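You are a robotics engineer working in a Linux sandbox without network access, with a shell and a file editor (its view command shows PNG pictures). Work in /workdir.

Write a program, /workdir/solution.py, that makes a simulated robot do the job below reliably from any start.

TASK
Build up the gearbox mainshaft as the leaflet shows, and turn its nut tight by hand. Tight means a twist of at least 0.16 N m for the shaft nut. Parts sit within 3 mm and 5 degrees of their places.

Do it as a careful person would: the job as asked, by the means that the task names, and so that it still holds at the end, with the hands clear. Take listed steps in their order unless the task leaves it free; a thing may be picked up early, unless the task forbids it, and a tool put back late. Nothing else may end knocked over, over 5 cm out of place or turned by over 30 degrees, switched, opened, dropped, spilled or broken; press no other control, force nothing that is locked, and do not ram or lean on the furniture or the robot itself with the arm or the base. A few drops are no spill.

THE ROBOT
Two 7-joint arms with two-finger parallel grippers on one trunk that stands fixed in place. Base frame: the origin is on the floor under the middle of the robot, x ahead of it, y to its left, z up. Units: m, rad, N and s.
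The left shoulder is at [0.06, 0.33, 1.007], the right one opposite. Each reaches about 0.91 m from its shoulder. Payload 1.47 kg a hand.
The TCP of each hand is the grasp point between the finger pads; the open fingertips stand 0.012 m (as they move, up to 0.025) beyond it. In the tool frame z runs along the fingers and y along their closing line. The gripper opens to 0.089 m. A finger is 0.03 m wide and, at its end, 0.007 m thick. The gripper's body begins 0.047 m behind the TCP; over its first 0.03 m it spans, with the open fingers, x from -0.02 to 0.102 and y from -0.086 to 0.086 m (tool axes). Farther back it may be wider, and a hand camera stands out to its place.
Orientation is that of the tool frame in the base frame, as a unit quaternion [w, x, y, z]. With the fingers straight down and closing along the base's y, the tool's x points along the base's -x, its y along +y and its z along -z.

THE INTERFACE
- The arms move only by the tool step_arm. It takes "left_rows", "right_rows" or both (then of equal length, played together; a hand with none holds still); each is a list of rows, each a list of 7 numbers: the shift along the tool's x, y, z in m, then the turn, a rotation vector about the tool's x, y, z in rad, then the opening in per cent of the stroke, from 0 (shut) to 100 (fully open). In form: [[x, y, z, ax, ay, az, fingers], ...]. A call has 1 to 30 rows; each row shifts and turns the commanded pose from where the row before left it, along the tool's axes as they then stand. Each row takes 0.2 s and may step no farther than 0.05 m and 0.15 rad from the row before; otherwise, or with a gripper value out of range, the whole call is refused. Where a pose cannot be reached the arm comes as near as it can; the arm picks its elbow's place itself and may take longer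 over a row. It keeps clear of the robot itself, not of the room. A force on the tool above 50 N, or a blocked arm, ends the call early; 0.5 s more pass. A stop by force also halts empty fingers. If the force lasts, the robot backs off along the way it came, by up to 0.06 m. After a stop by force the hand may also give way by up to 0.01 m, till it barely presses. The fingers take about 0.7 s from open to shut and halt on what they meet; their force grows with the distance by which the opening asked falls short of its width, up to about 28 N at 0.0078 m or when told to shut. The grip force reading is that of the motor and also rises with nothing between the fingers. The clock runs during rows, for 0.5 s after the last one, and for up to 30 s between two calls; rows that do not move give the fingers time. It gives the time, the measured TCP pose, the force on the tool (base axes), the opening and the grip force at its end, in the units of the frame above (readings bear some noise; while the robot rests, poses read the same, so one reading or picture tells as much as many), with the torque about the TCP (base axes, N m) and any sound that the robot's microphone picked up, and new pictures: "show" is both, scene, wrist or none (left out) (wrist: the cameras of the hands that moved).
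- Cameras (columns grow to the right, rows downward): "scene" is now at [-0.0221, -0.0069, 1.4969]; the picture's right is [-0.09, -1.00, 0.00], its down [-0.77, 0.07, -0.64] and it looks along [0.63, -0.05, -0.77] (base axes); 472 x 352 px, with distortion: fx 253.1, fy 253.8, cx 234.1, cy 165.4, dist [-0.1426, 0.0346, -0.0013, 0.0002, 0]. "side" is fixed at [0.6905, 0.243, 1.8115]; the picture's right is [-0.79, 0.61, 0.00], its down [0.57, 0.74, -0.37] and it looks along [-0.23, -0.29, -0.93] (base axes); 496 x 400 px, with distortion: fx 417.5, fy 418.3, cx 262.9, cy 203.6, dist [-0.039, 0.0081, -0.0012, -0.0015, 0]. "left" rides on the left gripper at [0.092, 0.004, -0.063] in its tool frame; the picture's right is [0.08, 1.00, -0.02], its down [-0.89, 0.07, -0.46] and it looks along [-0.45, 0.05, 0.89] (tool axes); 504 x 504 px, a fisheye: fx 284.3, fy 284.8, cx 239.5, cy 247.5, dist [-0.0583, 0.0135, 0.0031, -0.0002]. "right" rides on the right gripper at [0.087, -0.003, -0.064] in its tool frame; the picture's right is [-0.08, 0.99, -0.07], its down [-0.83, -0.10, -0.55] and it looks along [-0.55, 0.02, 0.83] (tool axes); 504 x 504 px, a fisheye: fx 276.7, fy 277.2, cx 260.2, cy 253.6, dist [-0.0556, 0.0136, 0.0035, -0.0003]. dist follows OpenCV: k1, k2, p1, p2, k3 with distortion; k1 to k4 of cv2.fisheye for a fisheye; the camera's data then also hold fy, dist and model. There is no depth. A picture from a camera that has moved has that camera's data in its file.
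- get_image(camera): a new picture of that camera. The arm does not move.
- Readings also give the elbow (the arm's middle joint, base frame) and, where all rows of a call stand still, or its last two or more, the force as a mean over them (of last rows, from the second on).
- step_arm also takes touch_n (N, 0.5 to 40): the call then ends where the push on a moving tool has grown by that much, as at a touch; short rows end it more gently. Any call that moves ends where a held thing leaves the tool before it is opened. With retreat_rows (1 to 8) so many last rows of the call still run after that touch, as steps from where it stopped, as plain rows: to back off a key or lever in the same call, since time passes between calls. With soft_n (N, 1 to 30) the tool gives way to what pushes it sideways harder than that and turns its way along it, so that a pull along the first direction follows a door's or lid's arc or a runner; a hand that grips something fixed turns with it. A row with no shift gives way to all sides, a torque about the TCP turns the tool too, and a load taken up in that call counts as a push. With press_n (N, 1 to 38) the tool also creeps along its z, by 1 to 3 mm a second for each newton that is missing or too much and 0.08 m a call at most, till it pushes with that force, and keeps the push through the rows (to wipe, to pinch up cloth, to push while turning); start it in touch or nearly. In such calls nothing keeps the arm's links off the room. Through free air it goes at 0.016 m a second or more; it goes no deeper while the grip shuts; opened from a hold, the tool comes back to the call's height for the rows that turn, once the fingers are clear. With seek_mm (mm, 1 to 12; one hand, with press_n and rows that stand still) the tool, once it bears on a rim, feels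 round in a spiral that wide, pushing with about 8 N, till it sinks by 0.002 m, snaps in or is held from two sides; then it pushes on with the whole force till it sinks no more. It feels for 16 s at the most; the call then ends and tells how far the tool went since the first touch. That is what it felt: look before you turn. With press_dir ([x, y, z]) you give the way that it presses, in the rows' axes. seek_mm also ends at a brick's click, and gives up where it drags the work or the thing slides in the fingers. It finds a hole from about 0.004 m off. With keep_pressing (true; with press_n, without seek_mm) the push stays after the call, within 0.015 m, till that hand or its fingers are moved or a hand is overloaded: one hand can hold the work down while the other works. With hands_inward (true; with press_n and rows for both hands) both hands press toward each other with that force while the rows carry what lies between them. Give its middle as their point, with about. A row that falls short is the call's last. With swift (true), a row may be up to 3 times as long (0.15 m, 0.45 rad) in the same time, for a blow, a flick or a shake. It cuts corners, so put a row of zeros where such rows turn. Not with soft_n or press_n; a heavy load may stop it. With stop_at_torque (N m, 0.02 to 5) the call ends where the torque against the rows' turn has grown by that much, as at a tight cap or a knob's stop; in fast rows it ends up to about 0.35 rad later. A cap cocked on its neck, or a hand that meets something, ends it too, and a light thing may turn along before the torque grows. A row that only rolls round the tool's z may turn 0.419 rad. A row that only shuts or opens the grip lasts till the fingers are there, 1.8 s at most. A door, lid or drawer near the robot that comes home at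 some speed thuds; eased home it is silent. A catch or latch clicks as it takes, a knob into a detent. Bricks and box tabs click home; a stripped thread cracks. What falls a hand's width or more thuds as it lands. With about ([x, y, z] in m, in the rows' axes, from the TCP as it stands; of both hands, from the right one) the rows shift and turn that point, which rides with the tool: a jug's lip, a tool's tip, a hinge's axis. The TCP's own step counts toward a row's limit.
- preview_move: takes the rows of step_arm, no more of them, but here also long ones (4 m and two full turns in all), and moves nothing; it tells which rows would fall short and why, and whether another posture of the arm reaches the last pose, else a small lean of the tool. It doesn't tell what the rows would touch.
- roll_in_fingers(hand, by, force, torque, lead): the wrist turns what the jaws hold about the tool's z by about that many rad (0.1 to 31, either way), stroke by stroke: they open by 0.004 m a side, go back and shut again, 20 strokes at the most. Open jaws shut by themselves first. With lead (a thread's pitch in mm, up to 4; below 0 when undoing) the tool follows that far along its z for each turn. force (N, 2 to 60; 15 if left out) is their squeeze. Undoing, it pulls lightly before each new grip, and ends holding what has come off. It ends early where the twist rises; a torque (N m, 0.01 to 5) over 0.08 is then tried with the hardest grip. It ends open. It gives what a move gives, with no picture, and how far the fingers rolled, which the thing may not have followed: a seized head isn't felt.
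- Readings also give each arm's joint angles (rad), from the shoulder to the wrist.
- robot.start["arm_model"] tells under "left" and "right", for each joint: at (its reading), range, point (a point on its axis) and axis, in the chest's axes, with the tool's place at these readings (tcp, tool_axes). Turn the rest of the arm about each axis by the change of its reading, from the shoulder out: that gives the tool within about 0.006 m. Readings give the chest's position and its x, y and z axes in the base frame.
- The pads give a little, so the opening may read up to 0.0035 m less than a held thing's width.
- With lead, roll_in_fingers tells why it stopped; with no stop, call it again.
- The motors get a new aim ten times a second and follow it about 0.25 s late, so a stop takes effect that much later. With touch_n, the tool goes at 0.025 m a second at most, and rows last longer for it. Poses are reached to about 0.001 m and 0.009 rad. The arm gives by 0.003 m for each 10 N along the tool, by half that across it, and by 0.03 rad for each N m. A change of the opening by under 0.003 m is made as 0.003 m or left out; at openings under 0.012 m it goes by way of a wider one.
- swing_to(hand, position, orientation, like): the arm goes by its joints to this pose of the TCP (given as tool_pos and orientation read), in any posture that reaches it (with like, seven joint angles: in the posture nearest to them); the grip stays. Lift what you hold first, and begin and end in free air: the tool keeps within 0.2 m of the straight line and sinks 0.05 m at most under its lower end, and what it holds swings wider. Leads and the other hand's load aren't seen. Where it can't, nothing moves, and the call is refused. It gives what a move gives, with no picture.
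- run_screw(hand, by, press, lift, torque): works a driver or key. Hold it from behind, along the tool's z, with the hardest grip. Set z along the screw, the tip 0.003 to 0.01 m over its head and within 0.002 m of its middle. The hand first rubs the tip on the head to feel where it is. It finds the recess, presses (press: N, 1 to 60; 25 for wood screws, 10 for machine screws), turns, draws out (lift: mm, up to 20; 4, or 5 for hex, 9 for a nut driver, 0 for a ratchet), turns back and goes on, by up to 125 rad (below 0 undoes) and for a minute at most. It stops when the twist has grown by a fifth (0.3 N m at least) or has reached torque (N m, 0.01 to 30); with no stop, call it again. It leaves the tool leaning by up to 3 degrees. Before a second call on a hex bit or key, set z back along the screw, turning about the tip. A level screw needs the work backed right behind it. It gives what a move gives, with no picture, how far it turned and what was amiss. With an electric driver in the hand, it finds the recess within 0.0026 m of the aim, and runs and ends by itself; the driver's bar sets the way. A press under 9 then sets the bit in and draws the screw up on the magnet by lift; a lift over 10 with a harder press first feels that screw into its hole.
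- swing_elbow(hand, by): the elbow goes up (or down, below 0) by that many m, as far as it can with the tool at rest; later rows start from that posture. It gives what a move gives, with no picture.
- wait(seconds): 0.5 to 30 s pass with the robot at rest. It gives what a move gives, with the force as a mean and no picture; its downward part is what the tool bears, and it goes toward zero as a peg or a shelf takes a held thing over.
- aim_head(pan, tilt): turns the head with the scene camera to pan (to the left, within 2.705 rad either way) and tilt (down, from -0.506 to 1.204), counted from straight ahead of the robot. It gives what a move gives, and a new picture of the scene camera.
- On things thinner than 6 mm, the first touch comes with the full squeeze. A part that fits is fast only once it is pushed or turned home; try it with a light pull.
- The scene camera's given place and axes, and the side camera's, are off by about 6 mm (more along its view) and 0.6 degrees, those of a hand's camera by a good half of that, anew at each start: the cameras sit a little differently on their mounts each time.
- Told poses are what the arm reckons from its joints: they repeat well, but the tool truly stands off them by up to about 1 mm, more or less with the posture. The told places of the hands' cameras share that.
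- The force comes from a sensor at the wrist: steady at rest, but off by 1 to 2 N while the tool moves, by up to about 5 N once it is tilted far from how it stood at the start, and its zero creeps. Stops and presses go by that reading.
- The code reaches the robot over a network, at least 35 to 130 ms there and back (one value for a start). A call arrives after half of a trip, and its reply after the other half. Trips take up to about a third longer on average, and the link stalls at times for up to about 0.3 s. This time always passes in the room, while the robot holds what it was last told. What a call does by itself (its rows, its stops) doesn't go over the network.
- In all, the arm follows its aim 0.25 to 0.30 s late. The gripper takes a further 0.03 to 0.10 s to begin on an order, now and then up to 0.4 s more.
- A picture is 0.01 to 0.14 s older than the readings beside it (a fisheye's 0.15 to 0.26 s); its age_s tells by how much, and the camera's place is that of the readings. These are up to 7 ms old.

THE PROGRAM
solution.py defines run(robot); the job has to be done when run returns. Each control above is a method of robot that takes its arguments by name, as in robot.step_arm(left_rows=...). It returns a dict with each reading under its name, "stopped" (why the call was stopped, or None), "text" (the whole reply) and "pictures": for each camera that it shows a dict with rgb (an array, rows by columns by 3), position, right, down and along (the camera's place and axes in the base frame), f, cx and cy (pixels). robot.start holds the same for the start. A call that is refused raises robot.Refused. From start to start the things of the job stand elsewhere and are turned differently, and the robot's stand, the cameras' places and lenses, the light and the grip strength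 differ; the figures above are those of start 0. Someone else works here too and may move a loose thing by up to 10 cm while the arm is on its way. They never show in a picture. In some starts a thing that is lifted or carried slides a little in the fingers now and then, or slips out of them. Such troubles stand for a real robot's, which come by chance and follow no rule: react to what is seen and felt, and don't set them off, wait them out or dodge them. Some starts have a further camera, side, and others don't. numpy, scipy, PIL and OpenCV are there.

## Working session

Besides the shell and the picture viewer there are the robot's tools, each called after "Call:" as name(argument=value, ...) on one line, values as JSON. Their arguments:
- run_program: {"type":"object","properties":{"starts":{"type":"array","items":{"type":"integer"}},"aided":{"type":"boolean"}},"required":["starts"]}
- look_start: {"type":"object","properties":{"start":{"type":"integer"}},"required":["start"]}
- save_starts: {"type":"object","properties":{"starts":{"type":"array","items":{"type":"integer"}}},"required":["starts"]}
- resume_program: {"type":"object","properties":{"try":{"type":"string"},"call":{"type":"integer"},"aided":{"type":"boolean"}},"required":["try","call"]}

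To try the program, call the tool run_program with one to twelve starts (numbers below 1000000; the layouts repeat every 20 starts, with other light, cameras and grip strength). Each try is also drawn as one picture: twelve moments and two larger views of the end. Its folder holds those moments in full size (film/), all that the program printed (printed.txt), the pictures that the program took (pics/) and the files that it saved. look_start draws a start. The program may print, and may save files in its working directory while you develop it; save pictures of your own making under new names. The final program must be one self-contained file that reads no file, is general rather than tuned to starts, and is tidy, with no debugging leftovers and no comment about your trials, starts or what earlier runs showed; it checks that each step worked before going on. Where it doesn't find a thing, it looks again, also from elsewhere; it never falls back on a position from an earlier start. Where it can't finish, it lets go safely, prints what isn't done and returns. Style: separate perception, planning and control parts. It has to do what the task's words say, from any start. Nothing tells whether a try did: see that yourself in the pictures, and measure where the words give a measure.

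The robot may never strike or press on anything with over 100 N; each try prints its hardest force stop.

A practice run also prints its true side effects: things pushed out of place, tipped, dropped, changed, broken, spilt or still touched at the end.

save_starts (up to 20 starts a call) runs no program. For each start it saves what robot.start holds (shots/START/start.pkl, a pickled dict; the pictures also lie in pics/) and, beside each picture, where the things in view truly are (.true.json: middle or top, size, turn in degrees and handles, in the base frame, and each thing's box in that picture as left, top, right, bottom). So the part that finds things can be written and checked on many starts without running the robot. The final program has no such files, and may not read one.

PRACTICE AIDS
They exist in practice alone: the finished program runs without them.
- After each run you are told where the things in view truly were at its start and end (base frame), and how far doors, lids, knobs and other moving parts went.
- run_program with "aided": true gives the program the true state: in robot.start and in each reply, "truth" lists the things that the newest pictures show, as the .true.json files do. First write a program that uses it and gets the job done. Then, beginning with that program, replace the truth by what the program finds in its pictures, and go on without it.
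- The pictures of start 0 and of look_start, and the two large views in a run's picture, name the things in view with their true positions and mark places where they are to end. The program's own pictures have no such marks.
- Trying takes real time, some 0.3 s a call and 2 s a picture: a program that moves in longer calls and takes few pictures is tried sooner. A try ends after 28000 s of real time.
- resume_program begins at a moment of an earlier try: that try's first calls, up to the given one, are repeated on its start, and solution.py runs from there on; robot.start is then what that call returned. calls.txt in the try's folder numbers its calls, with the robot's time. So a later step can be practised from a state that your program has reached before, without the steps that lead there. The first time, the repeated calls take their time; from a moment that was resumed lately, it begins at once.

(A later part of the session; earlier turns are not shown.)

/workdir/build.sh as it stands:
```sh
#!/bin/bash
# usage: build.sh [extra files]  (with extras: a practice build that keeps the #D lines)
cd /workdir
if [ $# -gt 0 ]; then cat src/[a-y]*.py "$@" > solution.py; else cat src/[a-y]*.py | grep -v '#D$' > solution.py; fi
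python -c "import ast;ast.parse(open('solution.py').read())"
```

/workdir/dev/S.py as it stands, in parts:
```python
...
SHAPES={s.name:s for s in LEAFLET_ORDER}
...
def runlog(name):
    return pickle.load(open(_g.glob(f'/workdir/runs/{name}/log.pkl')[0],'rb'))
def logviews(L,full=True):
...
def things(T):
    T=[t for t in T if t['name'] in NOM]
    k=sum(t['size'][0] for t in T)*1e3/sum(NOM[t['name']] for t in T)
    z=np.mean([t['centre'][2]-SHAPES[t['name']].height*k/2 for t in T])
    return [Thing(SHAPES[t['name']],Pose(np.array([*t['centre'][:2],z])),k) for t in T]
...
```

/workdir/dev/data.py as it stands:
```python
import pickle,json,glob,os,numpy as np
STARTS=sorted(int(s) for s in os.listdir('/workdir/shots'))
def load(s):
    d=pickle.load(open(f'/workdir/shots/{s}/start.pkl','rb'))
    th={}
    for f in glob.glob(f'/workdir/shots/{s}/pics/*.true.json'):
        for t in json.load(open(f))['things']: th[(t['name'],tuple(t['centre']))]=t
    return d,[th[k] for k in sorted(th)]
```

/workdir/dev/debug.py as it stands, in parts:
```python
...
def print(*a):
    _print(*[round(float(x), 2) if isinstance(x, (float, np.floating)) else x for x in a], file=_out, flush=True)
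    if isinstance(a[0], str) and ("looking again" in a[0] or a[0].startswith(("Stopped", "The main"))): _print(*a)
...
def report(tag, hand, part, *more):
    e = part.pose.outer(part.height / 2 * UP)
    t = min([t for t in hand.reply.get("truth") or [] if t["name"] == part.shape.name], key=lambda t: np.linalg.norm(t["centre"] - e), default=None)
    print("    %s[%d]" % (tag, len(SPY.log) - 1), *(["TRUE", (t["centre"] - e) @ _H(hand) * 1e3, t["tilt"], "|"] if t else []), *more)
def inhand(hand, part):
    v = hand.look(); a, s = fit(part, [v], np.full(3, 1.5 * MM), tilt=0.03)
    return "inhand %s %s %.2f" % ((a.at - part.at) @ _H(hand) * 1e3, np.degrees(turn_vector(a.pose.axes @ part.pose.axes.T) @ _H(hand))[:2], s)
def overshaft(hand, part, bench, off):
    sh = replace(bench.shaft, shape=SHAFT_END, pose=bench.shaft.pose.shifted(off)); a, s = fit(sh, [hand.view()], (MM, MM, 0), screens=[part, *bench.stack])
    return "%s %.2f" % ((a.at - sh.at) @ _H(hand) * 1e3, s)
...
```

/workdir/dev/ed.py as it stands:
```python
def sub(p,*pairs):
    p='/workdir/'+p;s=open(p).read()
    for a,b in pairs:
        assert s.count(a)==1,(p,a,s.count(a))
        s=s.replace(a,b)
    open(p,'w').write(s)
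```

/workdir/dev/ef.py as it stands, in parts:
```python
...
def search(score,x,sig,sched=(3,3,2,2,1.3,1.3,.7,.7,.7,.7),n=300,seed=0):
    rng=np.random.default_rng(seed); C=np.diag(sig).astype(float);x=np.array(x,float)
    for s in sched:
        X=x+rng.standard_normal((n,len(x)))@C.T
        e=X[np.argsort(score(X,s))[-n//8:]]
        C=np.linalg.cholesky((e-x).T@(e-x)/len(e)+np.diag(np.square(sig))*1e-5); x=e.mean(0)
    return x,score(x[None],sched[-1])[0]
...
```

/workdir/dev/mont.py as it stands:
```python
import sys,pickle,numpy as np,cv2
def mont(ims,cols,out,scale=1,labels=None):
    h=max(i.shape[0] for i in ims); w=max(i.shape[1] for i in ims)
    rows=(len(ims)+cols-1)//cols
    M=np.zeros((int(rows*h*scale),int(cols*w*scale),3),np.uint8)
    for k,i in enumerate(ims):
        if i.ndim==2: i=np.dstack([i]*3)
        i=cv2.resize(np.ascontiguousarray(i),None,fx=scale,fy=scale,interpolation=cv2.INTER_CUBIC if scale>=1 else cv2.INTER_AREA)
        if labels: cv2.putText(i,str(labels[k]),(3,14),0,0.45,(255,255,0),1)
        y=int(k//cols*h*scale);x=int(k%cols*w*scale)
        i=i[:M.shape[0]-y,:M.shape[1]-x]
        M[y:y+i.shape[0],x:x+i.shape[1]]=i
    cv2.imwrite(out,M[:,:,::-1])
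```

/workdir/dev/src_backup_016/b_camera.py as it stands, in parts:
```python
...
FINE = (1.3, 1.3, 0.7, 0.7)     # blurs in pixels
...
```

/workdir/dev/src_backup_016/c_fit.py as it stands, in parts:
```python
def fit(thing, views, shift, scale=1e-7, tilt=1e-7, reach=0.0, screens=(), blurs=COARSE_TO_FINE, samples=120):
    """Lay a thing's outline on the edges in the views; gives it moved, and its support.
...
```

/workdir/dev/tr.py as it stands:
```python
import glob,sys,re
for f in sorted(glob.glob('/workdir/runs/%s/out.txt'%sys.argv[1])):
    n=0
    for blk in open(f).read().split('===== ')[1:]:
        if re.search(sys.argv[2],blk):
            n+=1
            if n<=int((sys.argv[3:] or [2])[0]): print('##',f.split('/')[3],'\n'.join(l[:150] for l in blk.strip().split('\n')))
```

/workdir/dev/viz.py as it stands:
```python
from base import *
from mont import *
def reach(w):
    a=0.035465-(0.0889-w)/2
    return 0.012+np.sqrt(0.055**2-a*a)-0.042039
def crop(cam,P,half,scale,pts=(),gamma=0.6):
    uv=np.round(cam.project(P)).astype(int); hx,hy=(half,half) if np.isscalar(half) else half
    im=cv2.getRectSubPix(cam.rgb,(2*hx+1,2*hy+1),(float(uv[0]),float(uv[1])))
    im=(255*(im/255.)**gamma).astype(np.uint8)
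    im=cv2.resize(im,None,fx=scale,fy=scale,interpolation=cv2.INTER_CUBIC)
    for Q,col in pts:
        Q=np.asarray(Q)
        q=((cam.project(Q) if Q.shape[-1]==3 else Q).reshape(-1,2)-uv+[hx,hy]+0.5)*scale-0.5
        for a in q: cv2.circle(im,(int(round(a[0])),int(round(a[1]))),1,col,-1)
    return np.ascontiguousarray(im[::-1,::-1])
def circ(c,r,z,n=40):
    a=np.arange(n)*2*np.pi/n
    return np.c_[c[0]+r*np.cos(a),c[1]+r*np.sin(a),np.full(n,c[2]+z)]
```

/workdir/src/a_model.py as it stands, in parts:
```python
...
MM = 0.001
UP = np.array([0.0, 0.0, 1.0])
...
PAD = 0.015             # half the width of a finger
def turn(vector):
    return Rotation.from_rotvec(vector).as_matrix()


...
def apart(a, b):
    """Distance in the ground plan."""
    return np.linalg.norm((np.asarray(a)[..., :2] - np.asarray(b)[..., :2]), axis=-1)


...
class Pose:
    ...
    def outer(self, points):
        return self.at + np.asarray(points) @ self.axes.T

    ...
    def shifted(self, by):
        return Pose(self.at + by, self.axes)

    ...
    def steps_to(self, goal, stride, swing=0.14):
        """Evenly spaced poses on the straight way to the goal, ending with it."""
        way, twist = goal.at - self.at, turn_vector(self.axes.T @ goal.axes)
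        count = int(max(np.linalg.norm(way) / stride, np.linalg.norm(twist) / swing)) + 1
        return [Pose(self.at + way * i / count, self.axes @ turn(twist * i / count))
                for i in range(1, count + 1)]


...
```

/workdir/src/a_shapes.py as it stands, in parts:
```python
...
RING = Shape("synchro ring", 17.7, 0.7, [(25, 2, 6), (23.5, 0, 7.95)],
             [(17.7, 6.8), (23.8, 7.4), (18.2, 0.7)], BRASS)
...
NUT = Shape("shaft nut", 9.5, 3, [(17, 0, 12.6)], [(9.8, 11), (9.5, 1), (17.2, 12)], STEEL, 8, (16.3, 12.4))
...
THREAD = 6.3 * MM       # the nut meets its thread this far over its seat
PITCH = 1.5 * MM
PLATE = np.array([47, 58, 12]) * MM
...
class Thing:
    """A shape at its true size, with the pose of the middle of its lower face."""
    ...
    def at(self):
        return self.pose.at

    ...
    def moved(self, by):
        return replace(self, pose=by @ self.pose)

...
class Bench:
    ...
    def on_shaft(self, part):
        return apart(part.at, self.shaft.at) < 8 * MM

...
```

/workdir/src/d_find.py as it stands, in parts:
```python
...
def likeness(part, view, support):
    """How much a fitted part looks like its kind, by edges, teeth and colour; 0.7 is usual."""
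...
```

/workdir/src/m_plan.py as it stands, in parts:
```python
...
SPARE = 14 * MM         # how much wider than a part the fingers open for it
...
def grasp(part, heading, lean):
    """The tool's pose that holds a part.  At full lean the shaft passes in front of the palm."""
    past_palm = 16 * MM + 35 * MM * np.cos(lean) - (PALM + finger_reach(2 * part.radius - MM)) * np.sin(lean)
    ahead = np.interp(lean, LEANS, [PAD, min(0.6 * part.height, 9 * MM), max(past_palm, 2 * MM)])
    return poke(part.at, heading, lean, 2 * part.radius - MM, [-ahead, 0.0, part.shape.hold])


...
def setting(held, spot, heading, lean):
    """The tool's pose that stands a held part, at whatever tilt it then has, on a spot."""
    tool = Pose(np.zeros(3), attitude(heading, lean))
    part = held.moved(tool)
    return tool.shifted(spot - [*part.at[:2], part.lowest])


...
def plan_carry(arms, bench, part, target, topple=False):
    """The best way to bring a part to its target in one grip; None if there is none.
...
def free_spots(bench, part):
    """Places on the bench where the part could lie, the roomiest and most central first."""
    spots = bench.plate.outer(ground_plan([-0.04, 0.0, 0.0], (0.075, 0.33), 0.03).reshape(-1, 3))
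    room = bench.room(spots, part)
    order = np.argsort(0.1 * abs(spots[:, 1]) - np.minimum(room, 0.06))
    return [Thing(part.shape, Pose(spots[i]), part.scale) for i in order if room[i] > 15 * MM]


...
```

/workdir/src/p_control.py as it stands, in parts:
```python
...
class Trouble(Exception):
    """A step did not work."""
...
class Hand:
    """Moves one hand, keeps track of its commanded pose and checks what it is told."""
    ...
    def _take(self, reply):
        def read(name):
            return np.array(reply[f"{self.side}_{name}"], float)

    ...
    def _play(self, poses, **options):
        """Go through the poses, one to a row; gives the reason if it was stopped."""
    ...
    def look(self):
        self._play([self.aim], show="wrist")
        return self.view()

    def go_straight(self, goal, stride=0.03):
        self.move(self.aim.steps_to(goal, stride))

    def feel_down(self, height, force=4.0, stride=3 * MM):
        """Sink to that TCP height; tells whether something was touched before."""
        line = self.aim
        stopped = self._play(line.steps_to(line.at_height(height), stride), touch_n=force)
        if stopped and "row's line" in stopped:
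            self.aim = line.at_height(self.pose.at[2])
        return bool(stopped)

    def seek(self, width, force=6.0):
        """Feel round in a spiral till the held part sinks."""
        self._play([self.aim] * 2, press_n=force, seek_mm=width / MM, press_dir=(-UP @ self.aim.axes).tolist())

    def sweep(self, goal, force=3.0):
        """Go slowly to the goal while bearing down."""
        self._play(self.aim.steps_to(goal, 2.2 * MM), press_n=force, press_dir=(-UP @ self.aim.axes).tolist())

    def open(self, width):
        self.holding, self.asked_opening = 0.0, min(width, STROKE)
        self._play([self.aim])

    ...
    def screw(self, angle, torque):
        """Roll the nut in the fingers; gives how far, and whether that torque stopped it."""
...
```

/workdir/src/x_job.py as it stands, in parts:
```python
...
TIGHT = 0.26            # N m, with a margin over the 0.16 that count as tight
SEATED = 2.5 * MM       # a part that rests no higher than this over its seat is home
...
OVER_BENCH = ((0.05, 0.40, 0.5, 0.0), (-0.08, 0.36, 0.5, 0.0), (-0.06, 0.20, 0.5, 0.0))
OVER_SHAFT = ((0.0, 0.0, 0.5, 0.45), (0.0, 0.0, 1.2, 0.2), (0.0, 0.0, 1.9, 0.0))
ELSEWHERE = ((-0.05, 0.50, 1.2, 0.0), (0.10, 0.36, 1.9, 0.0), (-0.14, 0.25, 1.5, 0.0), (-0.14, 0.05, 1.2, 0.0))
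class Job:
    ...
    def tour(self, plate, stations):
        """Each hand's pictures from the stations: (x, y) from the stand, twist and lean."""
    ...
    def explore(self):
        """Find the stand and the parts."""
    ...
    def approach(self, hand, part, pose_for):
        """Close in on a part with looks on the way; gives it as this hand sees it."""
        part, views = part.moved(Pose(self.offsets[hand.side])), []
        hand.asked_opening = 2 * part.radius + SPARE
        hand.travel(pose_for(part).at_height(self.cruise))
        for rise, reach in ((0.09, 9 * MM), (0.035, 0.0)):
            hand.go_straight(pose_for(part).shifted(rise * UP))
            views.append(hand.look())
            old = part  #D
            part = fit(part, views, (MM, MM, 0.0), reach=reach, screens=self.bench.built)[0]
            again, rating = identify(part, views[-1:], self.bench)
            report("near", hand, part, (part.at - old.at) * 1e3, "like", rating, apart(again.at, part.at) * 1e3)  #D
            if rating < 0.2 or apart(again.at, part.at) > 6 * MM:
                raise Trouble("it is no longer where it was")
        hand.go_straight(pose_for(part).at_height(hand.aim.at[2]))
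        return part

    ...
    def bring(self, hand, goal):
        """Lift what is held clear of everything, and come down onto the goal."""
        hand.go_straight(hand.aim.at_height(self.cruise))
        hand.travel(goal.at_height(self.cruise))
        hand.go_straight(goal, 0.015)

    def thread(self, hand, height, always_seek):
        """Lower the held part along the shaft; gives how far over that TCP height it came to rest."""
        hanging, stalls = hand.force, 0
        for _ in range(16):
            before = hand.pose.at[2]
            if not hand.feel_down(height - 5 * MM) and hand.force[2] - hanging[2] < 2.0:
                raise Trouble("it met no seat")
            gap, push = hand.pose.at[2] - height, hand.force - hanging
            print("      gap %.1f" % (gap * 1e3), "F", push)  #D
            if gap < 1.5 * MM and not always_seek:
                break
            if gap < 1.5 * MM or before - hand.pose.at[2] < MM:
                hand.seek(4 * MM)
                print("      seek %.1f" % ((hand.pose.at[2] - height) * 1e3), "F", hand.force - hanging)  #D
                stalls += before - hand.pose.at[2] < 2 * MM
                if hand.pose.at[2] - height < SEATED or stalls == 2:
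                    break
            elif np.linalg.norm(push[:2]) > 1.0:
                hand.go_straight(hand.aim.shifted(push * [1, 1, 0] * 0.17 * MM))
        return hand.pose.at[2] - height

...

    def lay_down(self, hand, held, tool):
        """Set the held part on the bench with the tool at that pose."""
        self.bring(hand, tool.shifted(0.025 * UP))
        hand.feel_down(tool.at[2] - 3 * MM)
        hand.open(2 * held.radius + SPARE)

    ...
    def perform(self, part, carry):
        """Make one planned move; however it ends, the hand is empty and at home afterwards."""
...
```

```bash
cd /workdir/dev && cat > t37.py <<'E'
from S import *
import glob
np.set_printoptions(precision=1)
for f in sorted(glob.glob('../runs/01[69]*/log.pkl')):
    L=pickle.load(open(f,'rb'))
    for i,(n,kw,r) in enumerate(L):
        if 'seek_mm' in kw and not r['stopped']:
            s='left' if 'left_rows' in kw else 'right';p=np.array(L[i-1][2][s+'_tool_pos'])
            o=[]
            for j in range(i,i+4):
                k,q=L[j][1:];o.append('%s%s %s F%s'%('t' if 'touch_n' in k else 's' if 'seek_mm' in k else 'm','' if not q['stopped'] else 'M' if 'measured one' in q['stopped'] else 'L',(np.array(q[s+'_tool_pos'])-p)*1e3,np.round(q[s+'_contact_force']).astype(int)))
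            print(f[8:20],i,round(r['clock']-L[i-1][2]['clock']),*o)
E
python t37.py | sed 's/  */ /g' | awk 'NR%2==0' | head -24
```

```text
016_start108 99 18 s [-0.7 -0.8 -0.6] F[ 4 -3 8] tL [-0.8 -1.1 -0.6] F[0 1 3] m [-0.8 -0.9 -0.7] F[0 2 2] m [-0.8 -0.6 34.3] F[0 1 2]
016_start113 135 17 s [ 0.3 -0.2 -0.1] F[ 0 -1 3] tL [-0.1 0.5 0. ] F[ 0 -1 0] m [-0.1 1. -0.3] F[0 0 0] m [ 0. 0.9 34.7] F[0 0 0]
016_start114 175 18 s [ 2.1 1. -2.1] F[-11 0 8] tL [ 1.9 1.2 -2.1] F[-1 1 2] m [ 2. 1.2 -2.2] F[0 1 1] m [ 2.5 1.3 32.8] F[0 1 1]
016_start119 81 23 s [ 0.2 0.5 -65.7] F[-3 -1 5] tL [ 0.1 0.6 -65.7] F[-2 -1 0] m [ 0. 0.6 -65.6] F[0 1 0] m [ 2. 1.5 -31.9] F[0 0 0]
016_start119 157 18 s [-1.8 0.2 -0.5] F[ 3 -1 6] t [-1.7 0.2 -0.6] F[ 2 -1 9] m [ -3.1 0.3 117.8] F[ 0 0 -1] m [-150.2 344.7 119.6] F[0 0 0]
016_start119 263 18 s [-2.3 -0.2 -0.8] F[10 -4 4] tL [-2.1 0. -0.8] F[0 0 0] m [-2.1 0. -0.8] F[0 0 0] m [-2.2 0.3 34.3] F[0 1 0]
016_start119 460 17 s [-0.6 -0.7 -0.4] F[ 0 -1 4] tL [-0.7 -0.6 -0.4] F[0 0 0] m [-0.9 0.7 -0.3] F[0 0 0] m [-0.5 0.4 34.3] F[ 0 0 -1]
019_start200 138 17 s [-0.7 -2.1 -1.4] F[2 0 9] m [-0.8 -2.1 -1.5] F[0 0 1] m [-2.3 -3.9 27.2] F[0 0 0] m [ -2.9 -4.8 122.4] F[ 0 -1 0]
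019_start203 50 17 s [ 0.2 0. -1. ] F[6 6 3] tL [ 0.2 0. -1.1] F[1 0 0] s [ 0.1 -0.6 -1.8] F[-5 4 10] m [ 0.7 -2.8 143.6] F[ 0 0 -2]
019_start203 153 17 s [-1.6 -2. -2. ] F[7 8 6] m [-1.7 -1.8 -2. ] F[ 0 -1 1] m [ -8.6 -11.6 31.1] F[ 0 -1 1] m [ -8.2 -11. 120. ] F[0 0 0]
019_start205 48 13 s [ 0.3 0.2 -80.5] F[2 2 0] tL [ 0.2 0.3 -88.6] F[3 0 0] m [ 0.2 0.3 -88.4] F[ 2 0 -1] tL [ 0.3 -0.1 -89.1] F[0 1 0]
019_start206 214 17 s [-1.5 -0.4 -0.4] F[2 0 4] m [-1.6 -0.4 -0.5] F[0 0 0] m [-3.6 1.2 30.9] F[-1 0 -1] m [-3.4 1. 30.5] F[-1 0 -1]
019_start209 51 15 s [ -0.9 0.4 -80.2] F[-1 -1 -1] tL [ -1.3 0. -82.2] F[-2 0 0] tL [ -1.3 0. -82.3] F[-3 0 1] sM [ -3.8 0.4 -86.4] F[-1 -1 2]
019_start211 116 17 s [-0.7 0.5 -0.5] F[3 1 0] m [-0.6 0.5 -0.4] F[ 0 -2 1] m [-2.4 0. 33. ] F[ 0 -1 1] m [-1.9 -0.3 33.1] F[ 0 -2 1]
019_start211 181 17 s [-1.3 0. -2.3] F[-2 -4 11] m [-1.4 0.1 -2.4] F[ 0 -2 2] m [-2. -0.3 28.9] F[ 0 -2 1] m [-1.3 -0.1 28.8] F[ 0 -1 1]
019_start211 267 18 s [-0.3 -0.4 -7.5] F[-2 2 7] m [-0.3 0. -7.5] F[0 0 0] m [-1. -1.5 23. ] F[0 0 0] m [-0.9 -1.4 23.7] F[0 0 0]
019_start217 327 18 s [ -0.9 0.7 -19.9] F[ 5 -1 5] m [ -1. 0.8 -20.1] F[0 0 0] m [-4. 0.9 9.6] F[0 0 0] m [-3.9 0.7 28. ] F[0 0 0]
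```

```bash
cd /workdir/dev && python tr.py '019*' 'no longer' | grep -v stock; cat > r1.py <<'E'

def _stage(robot):
    h = Hand.__new__(Hand); h.robot, h.side = robot, "left"; h._take(robot.start); h.aim = h.pose; h.holding = 0.0; h.asked_opening = h.opening - 0.0115; p = h.pose.at; w = h.opening
    def say(tag): _print(tag, (h.pose.at - p) * 1e3, h.force, h.torque * 10, (h.reply["stopped"] or "")[-40:], [(t["name"][-4:], t["centre"], t["tilt"]) for t in h.reply.get("truth") or [] if .83 < t["centre"][2] < .86])
    if h.pose.at[2] > 0.85:
        axis = np.array([0.5132, 0.0963, 0])
        h._play([Pose(axis) @ Pose(np.zeros(3), turn(a * UP)) @ Pose(-axis) @ h.aim for a in 0.12 * np.sin(np.linspace(0, 4 * np.pi, 25))], press_n=8.0, press_dir=(-UP @ h.aim.axes).tolist()); say("twist")
    h._play([h.aim.shifted(0.3 * MM * UP)]); say("ease")
    h.open(w + SPARE); say("open")
    h._play(h.aim.steps_to(h.aim.shifted(0.035 * UP), 0.03)); say("up")
_run = _stage
E
cd ..; ./build.sh dev/debug.py dev/r1.py; sed -n '52,55p' runs/019_start205/calls.txt | cut -c1-150
```

```text
## 019_start200 synchro hub right 0.63 -0.7 -0.7 cost 1.07  call 187
    near[189] TRUE [-1.4  0.3  0.5] 0 | [ 0.4  0.2 -0. ] like 0.67 0.23
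    near[191] TRUE [-94.8  11.    0.5] 0 | [-0.3 -0.3  0. ] like -0.38 29.72
synchro hub: it is no longer where it was; looking again
## 019_start201 synchro ring right 0.0 -1.4 -1.22 cost 2.27 RELAY call 213
    near[215] TRUE [ 5.6  4.  -1.1] 0 | [-4.6  5.  -0. ] like 0.64 5.96
    near[217] TRUE [ 5.7  4.6 -1.1] 0 | [-0.6 -0.  -0. ] like 0.66 6.45
synchro ring: it is no longer where it was; looking again
## 019_start201 synchro ring right 0.0 -1.4 -1.22 cost 2.27 RELAY call 249
    near[251] TRUE [ 4.9  3.9 -1.1] 0 | [-4.5  4.2 -0. ] like 0.63 5.64
    near[253] TRUE [ 5.5  4.  -1.1] 0 | [-0.2  0.7 -0. ] like 0.7 6.17
synchro ring: it is no longer where it was; looking again
## 019_start202 synchro ring left 0.63 2.44 1.4 cost 0.90  call 122
    near[124] TRUE [ 1.8 -0.4 -1.1] 0 | [1.7 1.9 0. ] like 0.71 0.04
    near[126] TRUE [-20.5  82.5  -1.1] 0 | [-0. -0.  0.] like -0.29 24.75
synchro ring: it is no longer where it was; looking again
## 019_start206 large bearing left 0.63 1.05 0.17 cost 1.29  call 33
    near[35] TRUE [-0.2  0.4  0.1] 0 | [-0.3  0.1 -0. ] like 0.68 0.02
    near[37] TRUE [25.7 45.4  0.1] 0 | [0. 0. 0.] like -0.41 28.97
large bearing: it is no longer where it was; looking again
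## 019_start207 synchro ring left 0.63 1.05 0.7 cost 0.96  call 195
    near[197] TRUE [ 1.1  0.  -0.5] 0 | [ 0.3 -0.3  0. ] like 0.64 0.02
    near[199] TRUE [-21.6  51.6  -0.5] 0 | [ 0. -0. -0.] like -0.31 26.07
synchro ring: it is no longer where it was; looking again
## 019_start210 large gear right 0.63 -2.97 -2.27 cost 1.46  call 61
    near[63] TRUE [-0.9  0.3 -0.1] 0 | [-0.7 -0.3 -0. ] like 0.64 0.01
    near[65] TRUE [35.3 42.9 -0.1] 0 | [ 0.1  0.3 -0. ] like 0.06 17.61
large gear: it is no longer where it was; looking again
## 019_start217 synchro ring right 0.0 -0.35 0.17 cost 2.12 RELAY call 122
    near[124] TRUE [ 3.  -4.6 -1.1] 0 | [-1.2  5.7  0. ] like 0.72 6.39
synchro ring: it is no longer where it was; looking again
## 019_start217 synchro ring right 0.0 -0.35 0.17 cost 2.12 RELAY call 155
    near[157] TRUE [ 1.7 -5.1 -1.1] 0 | [-1.6  5.4  0. ] like 0.71 6.14
synchro ring: it is no longer where it was; looking again
52 144.5 s step_arm
53 146.5 s step_arm
54 147.6 s step_arm
55 149.2 s step_arm
```

Call:
resume_program(try="019_start205", call=52, aided=true)

```text
start 205: the program ran to its end; ended at 148 s after 3 calls; force stops 0; side effects: none; picture: runs/020_start205/film.png
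truly, at the start (base frame, m): large bearing middle [0.447, 0.251, 0.749], turned -162.0 degrees; large gear middle [0.408, 0.085, 0.754], turned -100.0 degrees; synchro hub middle [0.403, -0.054, 0.754], turned 130.0 degrees; medium gear middle [0.435, -0.156, 0.753], turned 15.0 degrees; bronze spacer middle [0.322, 0.426, 0.748], turned 15.0 degrees; small gear middle [0.492, -0.082, 0.749], turned -35.0 degrees; small bearing middle [0.335, 0.054, 0.748], turned 108.0 degrees; synchro ring middle [0.589, -0.27, 0.746], turned 168.0 degrees; synchro ring middle [0.495, -0.365, 0.746], turned 100.0 degrees; shaft nut middle [0.609, -0.18, 0.748], turned 97.0 degrees
truly, at the end (base frame, m): large bearing middle [0.508, 0.009, 0.778], turned 131.0 degrees; large gear middle [0.408, 0.085, 0.754], turned -100.0 degrees; synchro hub middle [0.403, -0.054, 0.754], turned 130.0 degrees; medium gear middle [0.435, -0.156, 0.753], turned 15.0 degrees; bronze spacer middle [0.322, 0.426, 0.748], turned 15.0 degrees; small gear middle [0.492, -0.082, 0.749], turned -35.0 degrees; small bearing middle [0.335, 0.054, 0.748], turned 108.0 degrees; synchro ring middle [0.589, -0.27, 0.746], turned 168.0 degrees; synchro ring middle [0.495, -0.365, 0.746], turned 100.0 degrees; shaft nut middle [0.609, -0.18, 0.748], turned 97.0 degrees; mainshaft leaflet middle [0.72, 0.034, 0.874], turned -74.0 degrees
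ease [-0.1  0.1  0. ] [10.7  5.   4.2] [-0.3  0.2  0.2]  []
open [-0.1  0.2  0. ] [-0.3  0.4  0.8] [-0.9  0.5 -0.3]  []
up [-8.8 -6.7 32.5] [-0.1  0.8  1. ] [-1.5  0.8 -0.5]  []
```

Call:
resume_program(try="019_start202", call=191, aided=true)

```text
start 202: the program ran to its end; ended at 408 s after 4 calls; force stops 0; side effects: none; picture: runs/021_start202/film.png
truly, at the start (base frame, m): large bearing middle [0.413, 0.243, 0.75], turned -164.0 degrees; large gear middle [0.504, 0.253, 0.755], turned 167.0 degrees; synchro hub middle [0.564, -0.009, 0.754], turned -38.0 degrees; medium gear middle [0.373, 0.354, 0.753], turned 113.0 degrees; bronze spacer middle [0.556, -0.277, 0.748], turned 110.0 degrees; small gear middle [0.51, -0.099, 0.749], turned 103.0 degrees; small bearing middle [0.422, 0.067, 0.748], turned -116.0 degrees; synchro ring middle [0.434, -0.024, 0.746], turned 61.0 degrees; synchro ring middle [0.45, 0.357, 0.746], turned -53.0 degrees; shaft nut middle [0.628, -0.179, 0.749], turned 132.0 degrees
truly, at the end (base frame, m): large bearing middle [0.513, 0.096, 0.779], turned 165.0 degrees; large gear middle [0.513, 0.096, 0.799], turned 128.0 degrees; synchro hub middle [0.513, 0.097, 0.823], turned -22.0 degrees; medium gear middle [0.513, 0.096, 0.846], turned 38.0 degrees; bronze spacer middle [0.556, -0.277, 0.748], turned 110.0 degrees; small gear middle [0.51, -0.099, 0.749], turned 103.0 degrees; small bearing middle [0.422, 0.067, 0.748], turned -116.0 degrees; synchro ring middle [0.513, 0.097, 0.811], turned 71.0 degrees; synchro ring middle [0.513, 0.096, 0.835], turned -118.0 degrees; shaft nut middle [0.628, -0.179, 0.749], turned 132.0 degrees; mainshaft leaflet middle [0.731, 0.14, 0.868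], turned -78.0 degrees
twist [ 0.2 -0.6 -3. ] [-1.2  1.2  6.2] [-0.6  1.2 -0.2]  [('gear', [0.513, 0.096, 0.846], 0), ('ring', [0.513, 0.096, 0.835], 0)]
ease [ 0.2 -0.6 -3. ] [-0.7  0.1  5.9] [-0.1  1.9  0.5]  [('gear', [0.513, 0.096, 0.846], 0), ('ring', [0.513, 0.096, 0.835], 0)]
open [ 0.2 -0.6 -3. ] [0.5 0.2 0.1] [-0.4  0.6  0.2]  [('gear', [0.513, 0.096, 0.846], 0), ('ring', [0.513, 0.096, 0.835], 0)]
up [-0.1  0.4 28.6] [ 0.3  0.3 -0.2] [-0.5  0.3  0.1]  [('gear', [0.513, 0.096, 0.846], 0), ('ring', [0.513, 0.096, 0.835], 0)]
```

```bash
cd /workdir/dev && cat > t38.py <<'E'
from S import *
import glob,re
E={}
rng=np.random.default_rng(0)
for f in sorted(glob.glob('../runs/019*')):
    L=runlog(os.path.basename(f));txt=open(f+'/out.txt').read();V={v.call:v for v in logviews(L) if v.call}
    P=things(L[0][2]['truth']);z,k=P[0].at[2],P[0].scale
    for blk in txt.split('===== ')[1:]:
        name=' '.join(blk.split()[:2]);m=re.search(r'near\[(\d+)\] TRUE',blk)
        if not m: continue
        v=V[int(m[1])];t=min([t for t in v.truth if t['name']==name],key=lambda t:apart(t['centre'],v.tool.at))
        if t['centre'][2]>z+.02: continue
        true=Thing(SHAPES[name],Pose(np.array([*t['centre'][:2],z])),k);ref=fit(true,[v],(MM,MM,0),blurs=2*FINE)[0]
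        for _ in range(2):
            g=true.moved(Pose(np.array([*rng.uniform(-3,3,2),0])*MM))
            for key,kw in dict(c2f=dict(),fine=dict(blurs=FINE),fine2=dict(blurs=2*FINE)).items():
                E.setdefault(key,[]).append(apart(fit(g,[v],(MM,MM,0),reach=9*MM,**kw)[0].at,ref.at)*1e3)
for k,e in E.items(): print(k,len(e),np.percentile(e,[50,90,99]),np.sort(e)[-8:])
E
python t38.py
```

```text
c2f 278 [0.02 0.2  6.4 ] [5.55 5.55 6.15 6.3  6.34 6.57 7.27 7.28]
fine 278 [0.02 0.09 0.22] [0.2  0.21 0.21 0.22 0.22 0.23 0.27 0.3 ]
fine2 278 [0.02 0.1  0.29] [0.26 0.26 0.26 0.28 0.29 0.3  0.31 0.32]
```

```bash
cd /workdir/dev && python - <<'E'
from ed import sub
sub('src/p_control.py',('''    def seek(self, width, force=6.0):
        """Feel round in a spiral till the held part sinks."""
        self._play([self.aim] * 2, press_n=force, seek_mm=width / MM, press_dir=(-UP @ self.aim.axes).tolist())

    def sweep(self, goal, force=3.0):
        """Go slowly to the goal while bearing down."""
        self._play(self.aim.steps_to(goal, 2.2 * MM), press_n=force, press_dir=(-UP @ self.aim.axes).tolist())
''','''    def _bear_down(self, poses, force, **options):
        """Press down on the way; a stop by touch then lets off the push, which would else remain."""
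        self._play(poses, press_n=force, press_dir=(-UP @ self.aim.axes).tolist(), **options)
        self.feel_down(self.aim.at[2] - 3 * MM, force=1.0, stride=MM)

    def seek(self):
        """Feel round in a spiral till the held part sinks."""
        self._bear_down([self.aim] * 2, 6.0, seek_mm=4.0)

    def wiggle(self, axis):
        """Press the held part down while turning it to and fro about an upright axis."""
        angles = 0.12 * np.sin(np.linspace(0, 4 * np.pi, 21))
        self._bear_down([Pose(axis, turn(angle * UP)) @ Pose(-axis) @ self.aim for angle in angles], 8.0)

    def sweep(self, goal):
        """Go slowly to the goal while pressing down lightly."""
        self._bear_down(self.aim.steps_to(goal, 2.2 * MM), 3.0)
'''))
s=open('../src/x_job.py').read()
a,b=s.index('    def thread('),s.index('    def lay_down(')
s=s[:a]+'''    def thread(self, hand, shape, height):
        """Lower the held part along the shaft; gives how far over that TCP height it came to rest."""
        hanging, stalls = hand.force, 0
        for _ in range(16):
            before = hand.pose.at[2]
            if not hand.feel_down(height - 7 * MM):
                raise Trouble("it met no seat")
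            gap, push = hand.pose.at[2] - height, hand.force - hanging
            print("      gap %.1f" % (gap * 1e3), "F", push)  #D
            if gap > 1.5 * MM and before - hand.pose.at[2] > MM:
                hand.go_straight(hand.aim.shifted(push * [1, 1, 0] * 0.17 * MM))
                continue
            if gap > 1.5 * MM or shape is RING:
                hand.seek()
                print("      seek %.1f" % ((hand.pose.at[2] - height) * 1e3), "F", hand.force - hanging)  #D
            stalled = before - hand.pose.at[2] < 2 * MM
            if shape is not NUT and (stalled or hand.pose.at[2] - height < 2 * SEATED):
                hand.wiggle(self.bench.shaft.at)
                print("      wiggle %.1f" % ((hand.pose.at[2] - height) * 1e3), "F", hand.force - hanging)  #D
            stalls += stalled
            if hand.pose.at[2] - height < SEATED or stalls == 2:
                break
        return hand.pose.at[2] - height

    def tighten(self, hand, travel):
        """Run the nut that far down its thread, till the full twist turns it no more."""
        for _ in range(6):
            rolled, resisted = hand.screw(31.0, TIGHT)
            travel -= PITCH * rolled / (2 * np.pi)
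            if resisted and rolled < 0.3:
                print("      nut travel left %.1f" % (travel * 1e3))  #D
                if travel < 3.5 * MM:
                    return
                hand.screw(-31.0, 2 * TIGHT)
                raise Trouble("it stuck on its thread")
        raise Trouble("it did not get tight")

    def put_on(self, hand, held, carry):
        """Bring the held part over the shaft, seat it, let go and see that it sits."""
        bench, seat = self.bench, carry.target.moved(Pose(self.offsets[hand.side]))
        tool = setting(held, seat.at, carry.put.heading, carry.put.lean)
        if not bench.on_shaft(held.moved(hand.pose)):
            self.bring(hand, tool.shifted((bench.height + bench.shaft.height + 10 * MM - seat.at[2]) * UP))
            part = held.moved(hand.pose)  #D
            report("over", hand, part, inhand(hand, part), "shaft", overshaft(hand, part, bench, self.offsets[hand.side]))  #D
        gap = self.thread(hand, seat.shape, tool.at[2] + (THREAD if seat.shape is NUT else 0.0))
        print("    end", (hand.pose.at - tool.at) @ turn(carry.put.heading * UP) * 1e3)  #D
        if gap > 15 * MM:
            raise Trouble("it jammed on the shaft")
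        if gap < SEATED and seat.shape is NUT:
            self.tighten(hand, THREAD + min(gap, 0.0))
        hand.open(2 * seat.radius + SPARE)
        hand.go_straight(hand.aim.shifted(0.035 * UP))
        view = hand.look()
        part, support = fit(seat, [view], (0.0, 0.0, 2 * MM), tilt=0.03, screens=bench.built)
        report("seat", hand, seat, (part.at - seat.at) * 1e3, "tilt", np.degrees(part.tilt), support, likeness(part, view, support))  #D
        if gap >= SEATED or support < 0.2:
            raise Trouble("it may not be home")
        bench.stack.append(carry.target)

'''+s[b:]
open('../src/x_job.py','w').write(s)
sub('src/x_job.py',('reach=reach, screens=self.bench.built)','reach=reach, screens=self.bench.built, blurs=FINE)'))
sub('src/m_plan.py',('[PAD, min(0.6 * part.height, 9 * MM), max(past_palm, 2 * MM)])','[PAD, depth, max(past_palm, 0.65 * depth)])'),
('''    past_palm = 16 * MM +''','''    depth = min(0.6 * part.height, 9 * MM)
    past_palm = 16.5 * MM +'''))
E
cat > t39.py <<'E'
from S import *
import glob,re,sys
for f in sorted(sum([glob.glob('../runs/'+a) for a in sys.argv[1:]],[])):
    if not os.path.exists(f+'/log.pkl'): continue
    L=runlog(os.path.basename(f));txt=open(f+'/out.txt').read();P=things(L[0][2]['truth']);z=P[0].at[2]
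    sh=np.array([float(x) for x in re.search(r'\nshaft \[(.*?)\]',txt)[1].split()])/1e3
    for blk in txt.split('===== ')[1:]:
        if 'slipped' not in blk: continue
        name=' '.join(blk.split()[:2]);side=blk.split()[2];c=int(re.search(r'shut\[(\d+)',blk)[1]);w=L[c][2][side+'_grip_width']
        j=next(j for j in range(c,len(L)) if L[j][2][side+'_grip_width']<w-.004);p=np.array(L[j][2][side+'_tool_pos'])
        before=[t['centre'] for l in L[:c] for t in l[2].get('truth') or [] if t['name']==name]
        T={(tuple(((np.array(t['centre'])-sh)*1e3).round().astype(int).tolist()),t['tilt']) for l in L[j+3:j+30] for t in l[2].get('truth') or [] if t['name']==name and t['centre'] not in before}
        print(f[8:],name,blk.split()[3],'call+%d'%(j-c),'%.1fs'%(L[j][2]['clock']-L[c][2]['clock']),((p-sh)*1e3).round(),T)
E
python t39.py '01[569]*'
```

```text
016_start114 large bearing 0.63 call+1 2.6s [-144.  -55.  216.] set()
016_start114 large gear 0.63 call+1 2.1s [-171. -213.  149.] {((-162, -221, 12), 0)}
016_start114 bronze spacer 0.0 call+1 2.0s [-126. -414.  149.] {((-134, -417, 6), 0)}
016_start114 small gear 0.0 call+1 1.9s [ 34. 241. 117.] {((36, 245, 7), 0)}
016_start114 small gear 0.0 call+2 5.1s [  1.  -1. 216.] {((35, -98, 7), 0)}
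019_start201 synchro hub 0.63 call+1 1.6s [ -30. -124.  135.] {((-24, -140, 11), 0)}
019_start201 synchro hub 0.63 call+1 1.8s [ -30. -138.  163.] {((-43, -238, 15), 168)}
019_start202 bronze spacer 0.0 call+2 3.6s [  25. -220.  215.] {((26, -253, 6), 0)}
019_start202 shaft nut 0.0 call+1 2.1s [ 113. -276.  214.] {((111, -273, 7), 0)}
019_start203 small gear 0.3 call+2 3.2s [ 85. 263. 215.] set()
019_start203 shaft nut 0.0 call+2 3.5s [-52. 152. 215.] {((-32, 266, 7), 0)}
019_start207 large bearing 0.63 call+1 2.2s [ -82. -276.  215.] {((-89, -303, 7), 0)}
019_start207 large gear 0.63 call+1 2.2s [-145.  212.  215.] {((-145, 218, 12), 0)}
019_start207 large gear 0.63 call+1 1.6s [-142.  212.  141.] {((-148, 219, 12), 0)}
019_start207 synchro ring 0.63 call+2 3.4s [-41.  64. 215.] {((-59, 91, 3), 0)}
019_start207 synchro ring 0.63 call+1 1.7s [-63.  94. 155.] {((-62, 88, 3), 0)}
019_start207 synchro ring 0.63 call+1 1.5s [-65.  91. 122.] {((-63, 88, 3), 0)}
019_start211 large bearing 0.63 call+2 3.7s [ 22.  78. 215.] {((36, 110, 7), 0)}
```

```bash
cd /workdir && cat > dev/stage2.py <<'E'

# ---- staging: odd poses
def odd_poses(job, rng, count):
    global TOPPLE
    b = job.bench; arms = [h.arm for h in job.hands.values()]
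    parts = [b.loose[i] for i in rng.permutation(len(b.loose))]; bases = parts[count:]
    for part, mode in zip(parts[:count], ["plate", "edge", "part", "plate", "part", "edge"]):
        for _ in range(12):
            if mode == "edge":
                TOPPLE = -0.94; carry = plan_carry(arms, b, part, free_spots(b, part)[rng.integers(20)], topple=True); TOPPLE = -1.3
            else:
                a = rng.uniform(0, 6.28); d = np.array([np.cos(a), np.sin(a), 0])
                if mode == "plate":
                    r = min(abs(PLATE[:2] / d[:2])) + part.radius * rng.uniform(-0.7, 0.7)
                    if r < 0.03 + part.radius: carry = None; continue
                    at = b.plate.outer(r * d + 0.016 * UP)
                else:
                    base = bases[rng.integers(len(bases))]; at = base.at + d * (base.radius + part.radius * rng.uniform(-0.7, 0.7)) + (base.height + MM) * UP
                carry = plan_carry(arms, b, part, Thing(part.shape, Pose(at), part.scale))
            if carry: break
        if carry is None: print("no plan", part.shape.name); continue
        try: job.perform(part, carry)
        except Trouble as t: print("trouble", t)
        b.loose.append(carry.target)
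def _stage(robot):
    job = Job(robot); job.explore(); b = job.bench
    odd_poses(job, np.random.default_rng(int(b.shaft.at[0] * 1e6)), 6)
    print("SURVEY", len(SPY.log))
    job.tour(b.plate, OVER_BENCH + OVER_SHAFT); job.tour(b.plate, ELSEWHERE)
    _pk.dump(dict(lens={s: (h.lens.at, h.lens.axes) for s, h in job.hands.items()}, plate=(b.plate.at, b.plate.axes), leaflet=b.leaflet, scale=b.shaft.scale, loose=[(p.shape.name, p.at) for p in b.loose]), open("bench.pkl", "wb"))
_run = _stage
E
./build.sh dev/debug.py dev/stage2.py; rm -rf runs/01[89]*/pics
```

```text
(no output)
```

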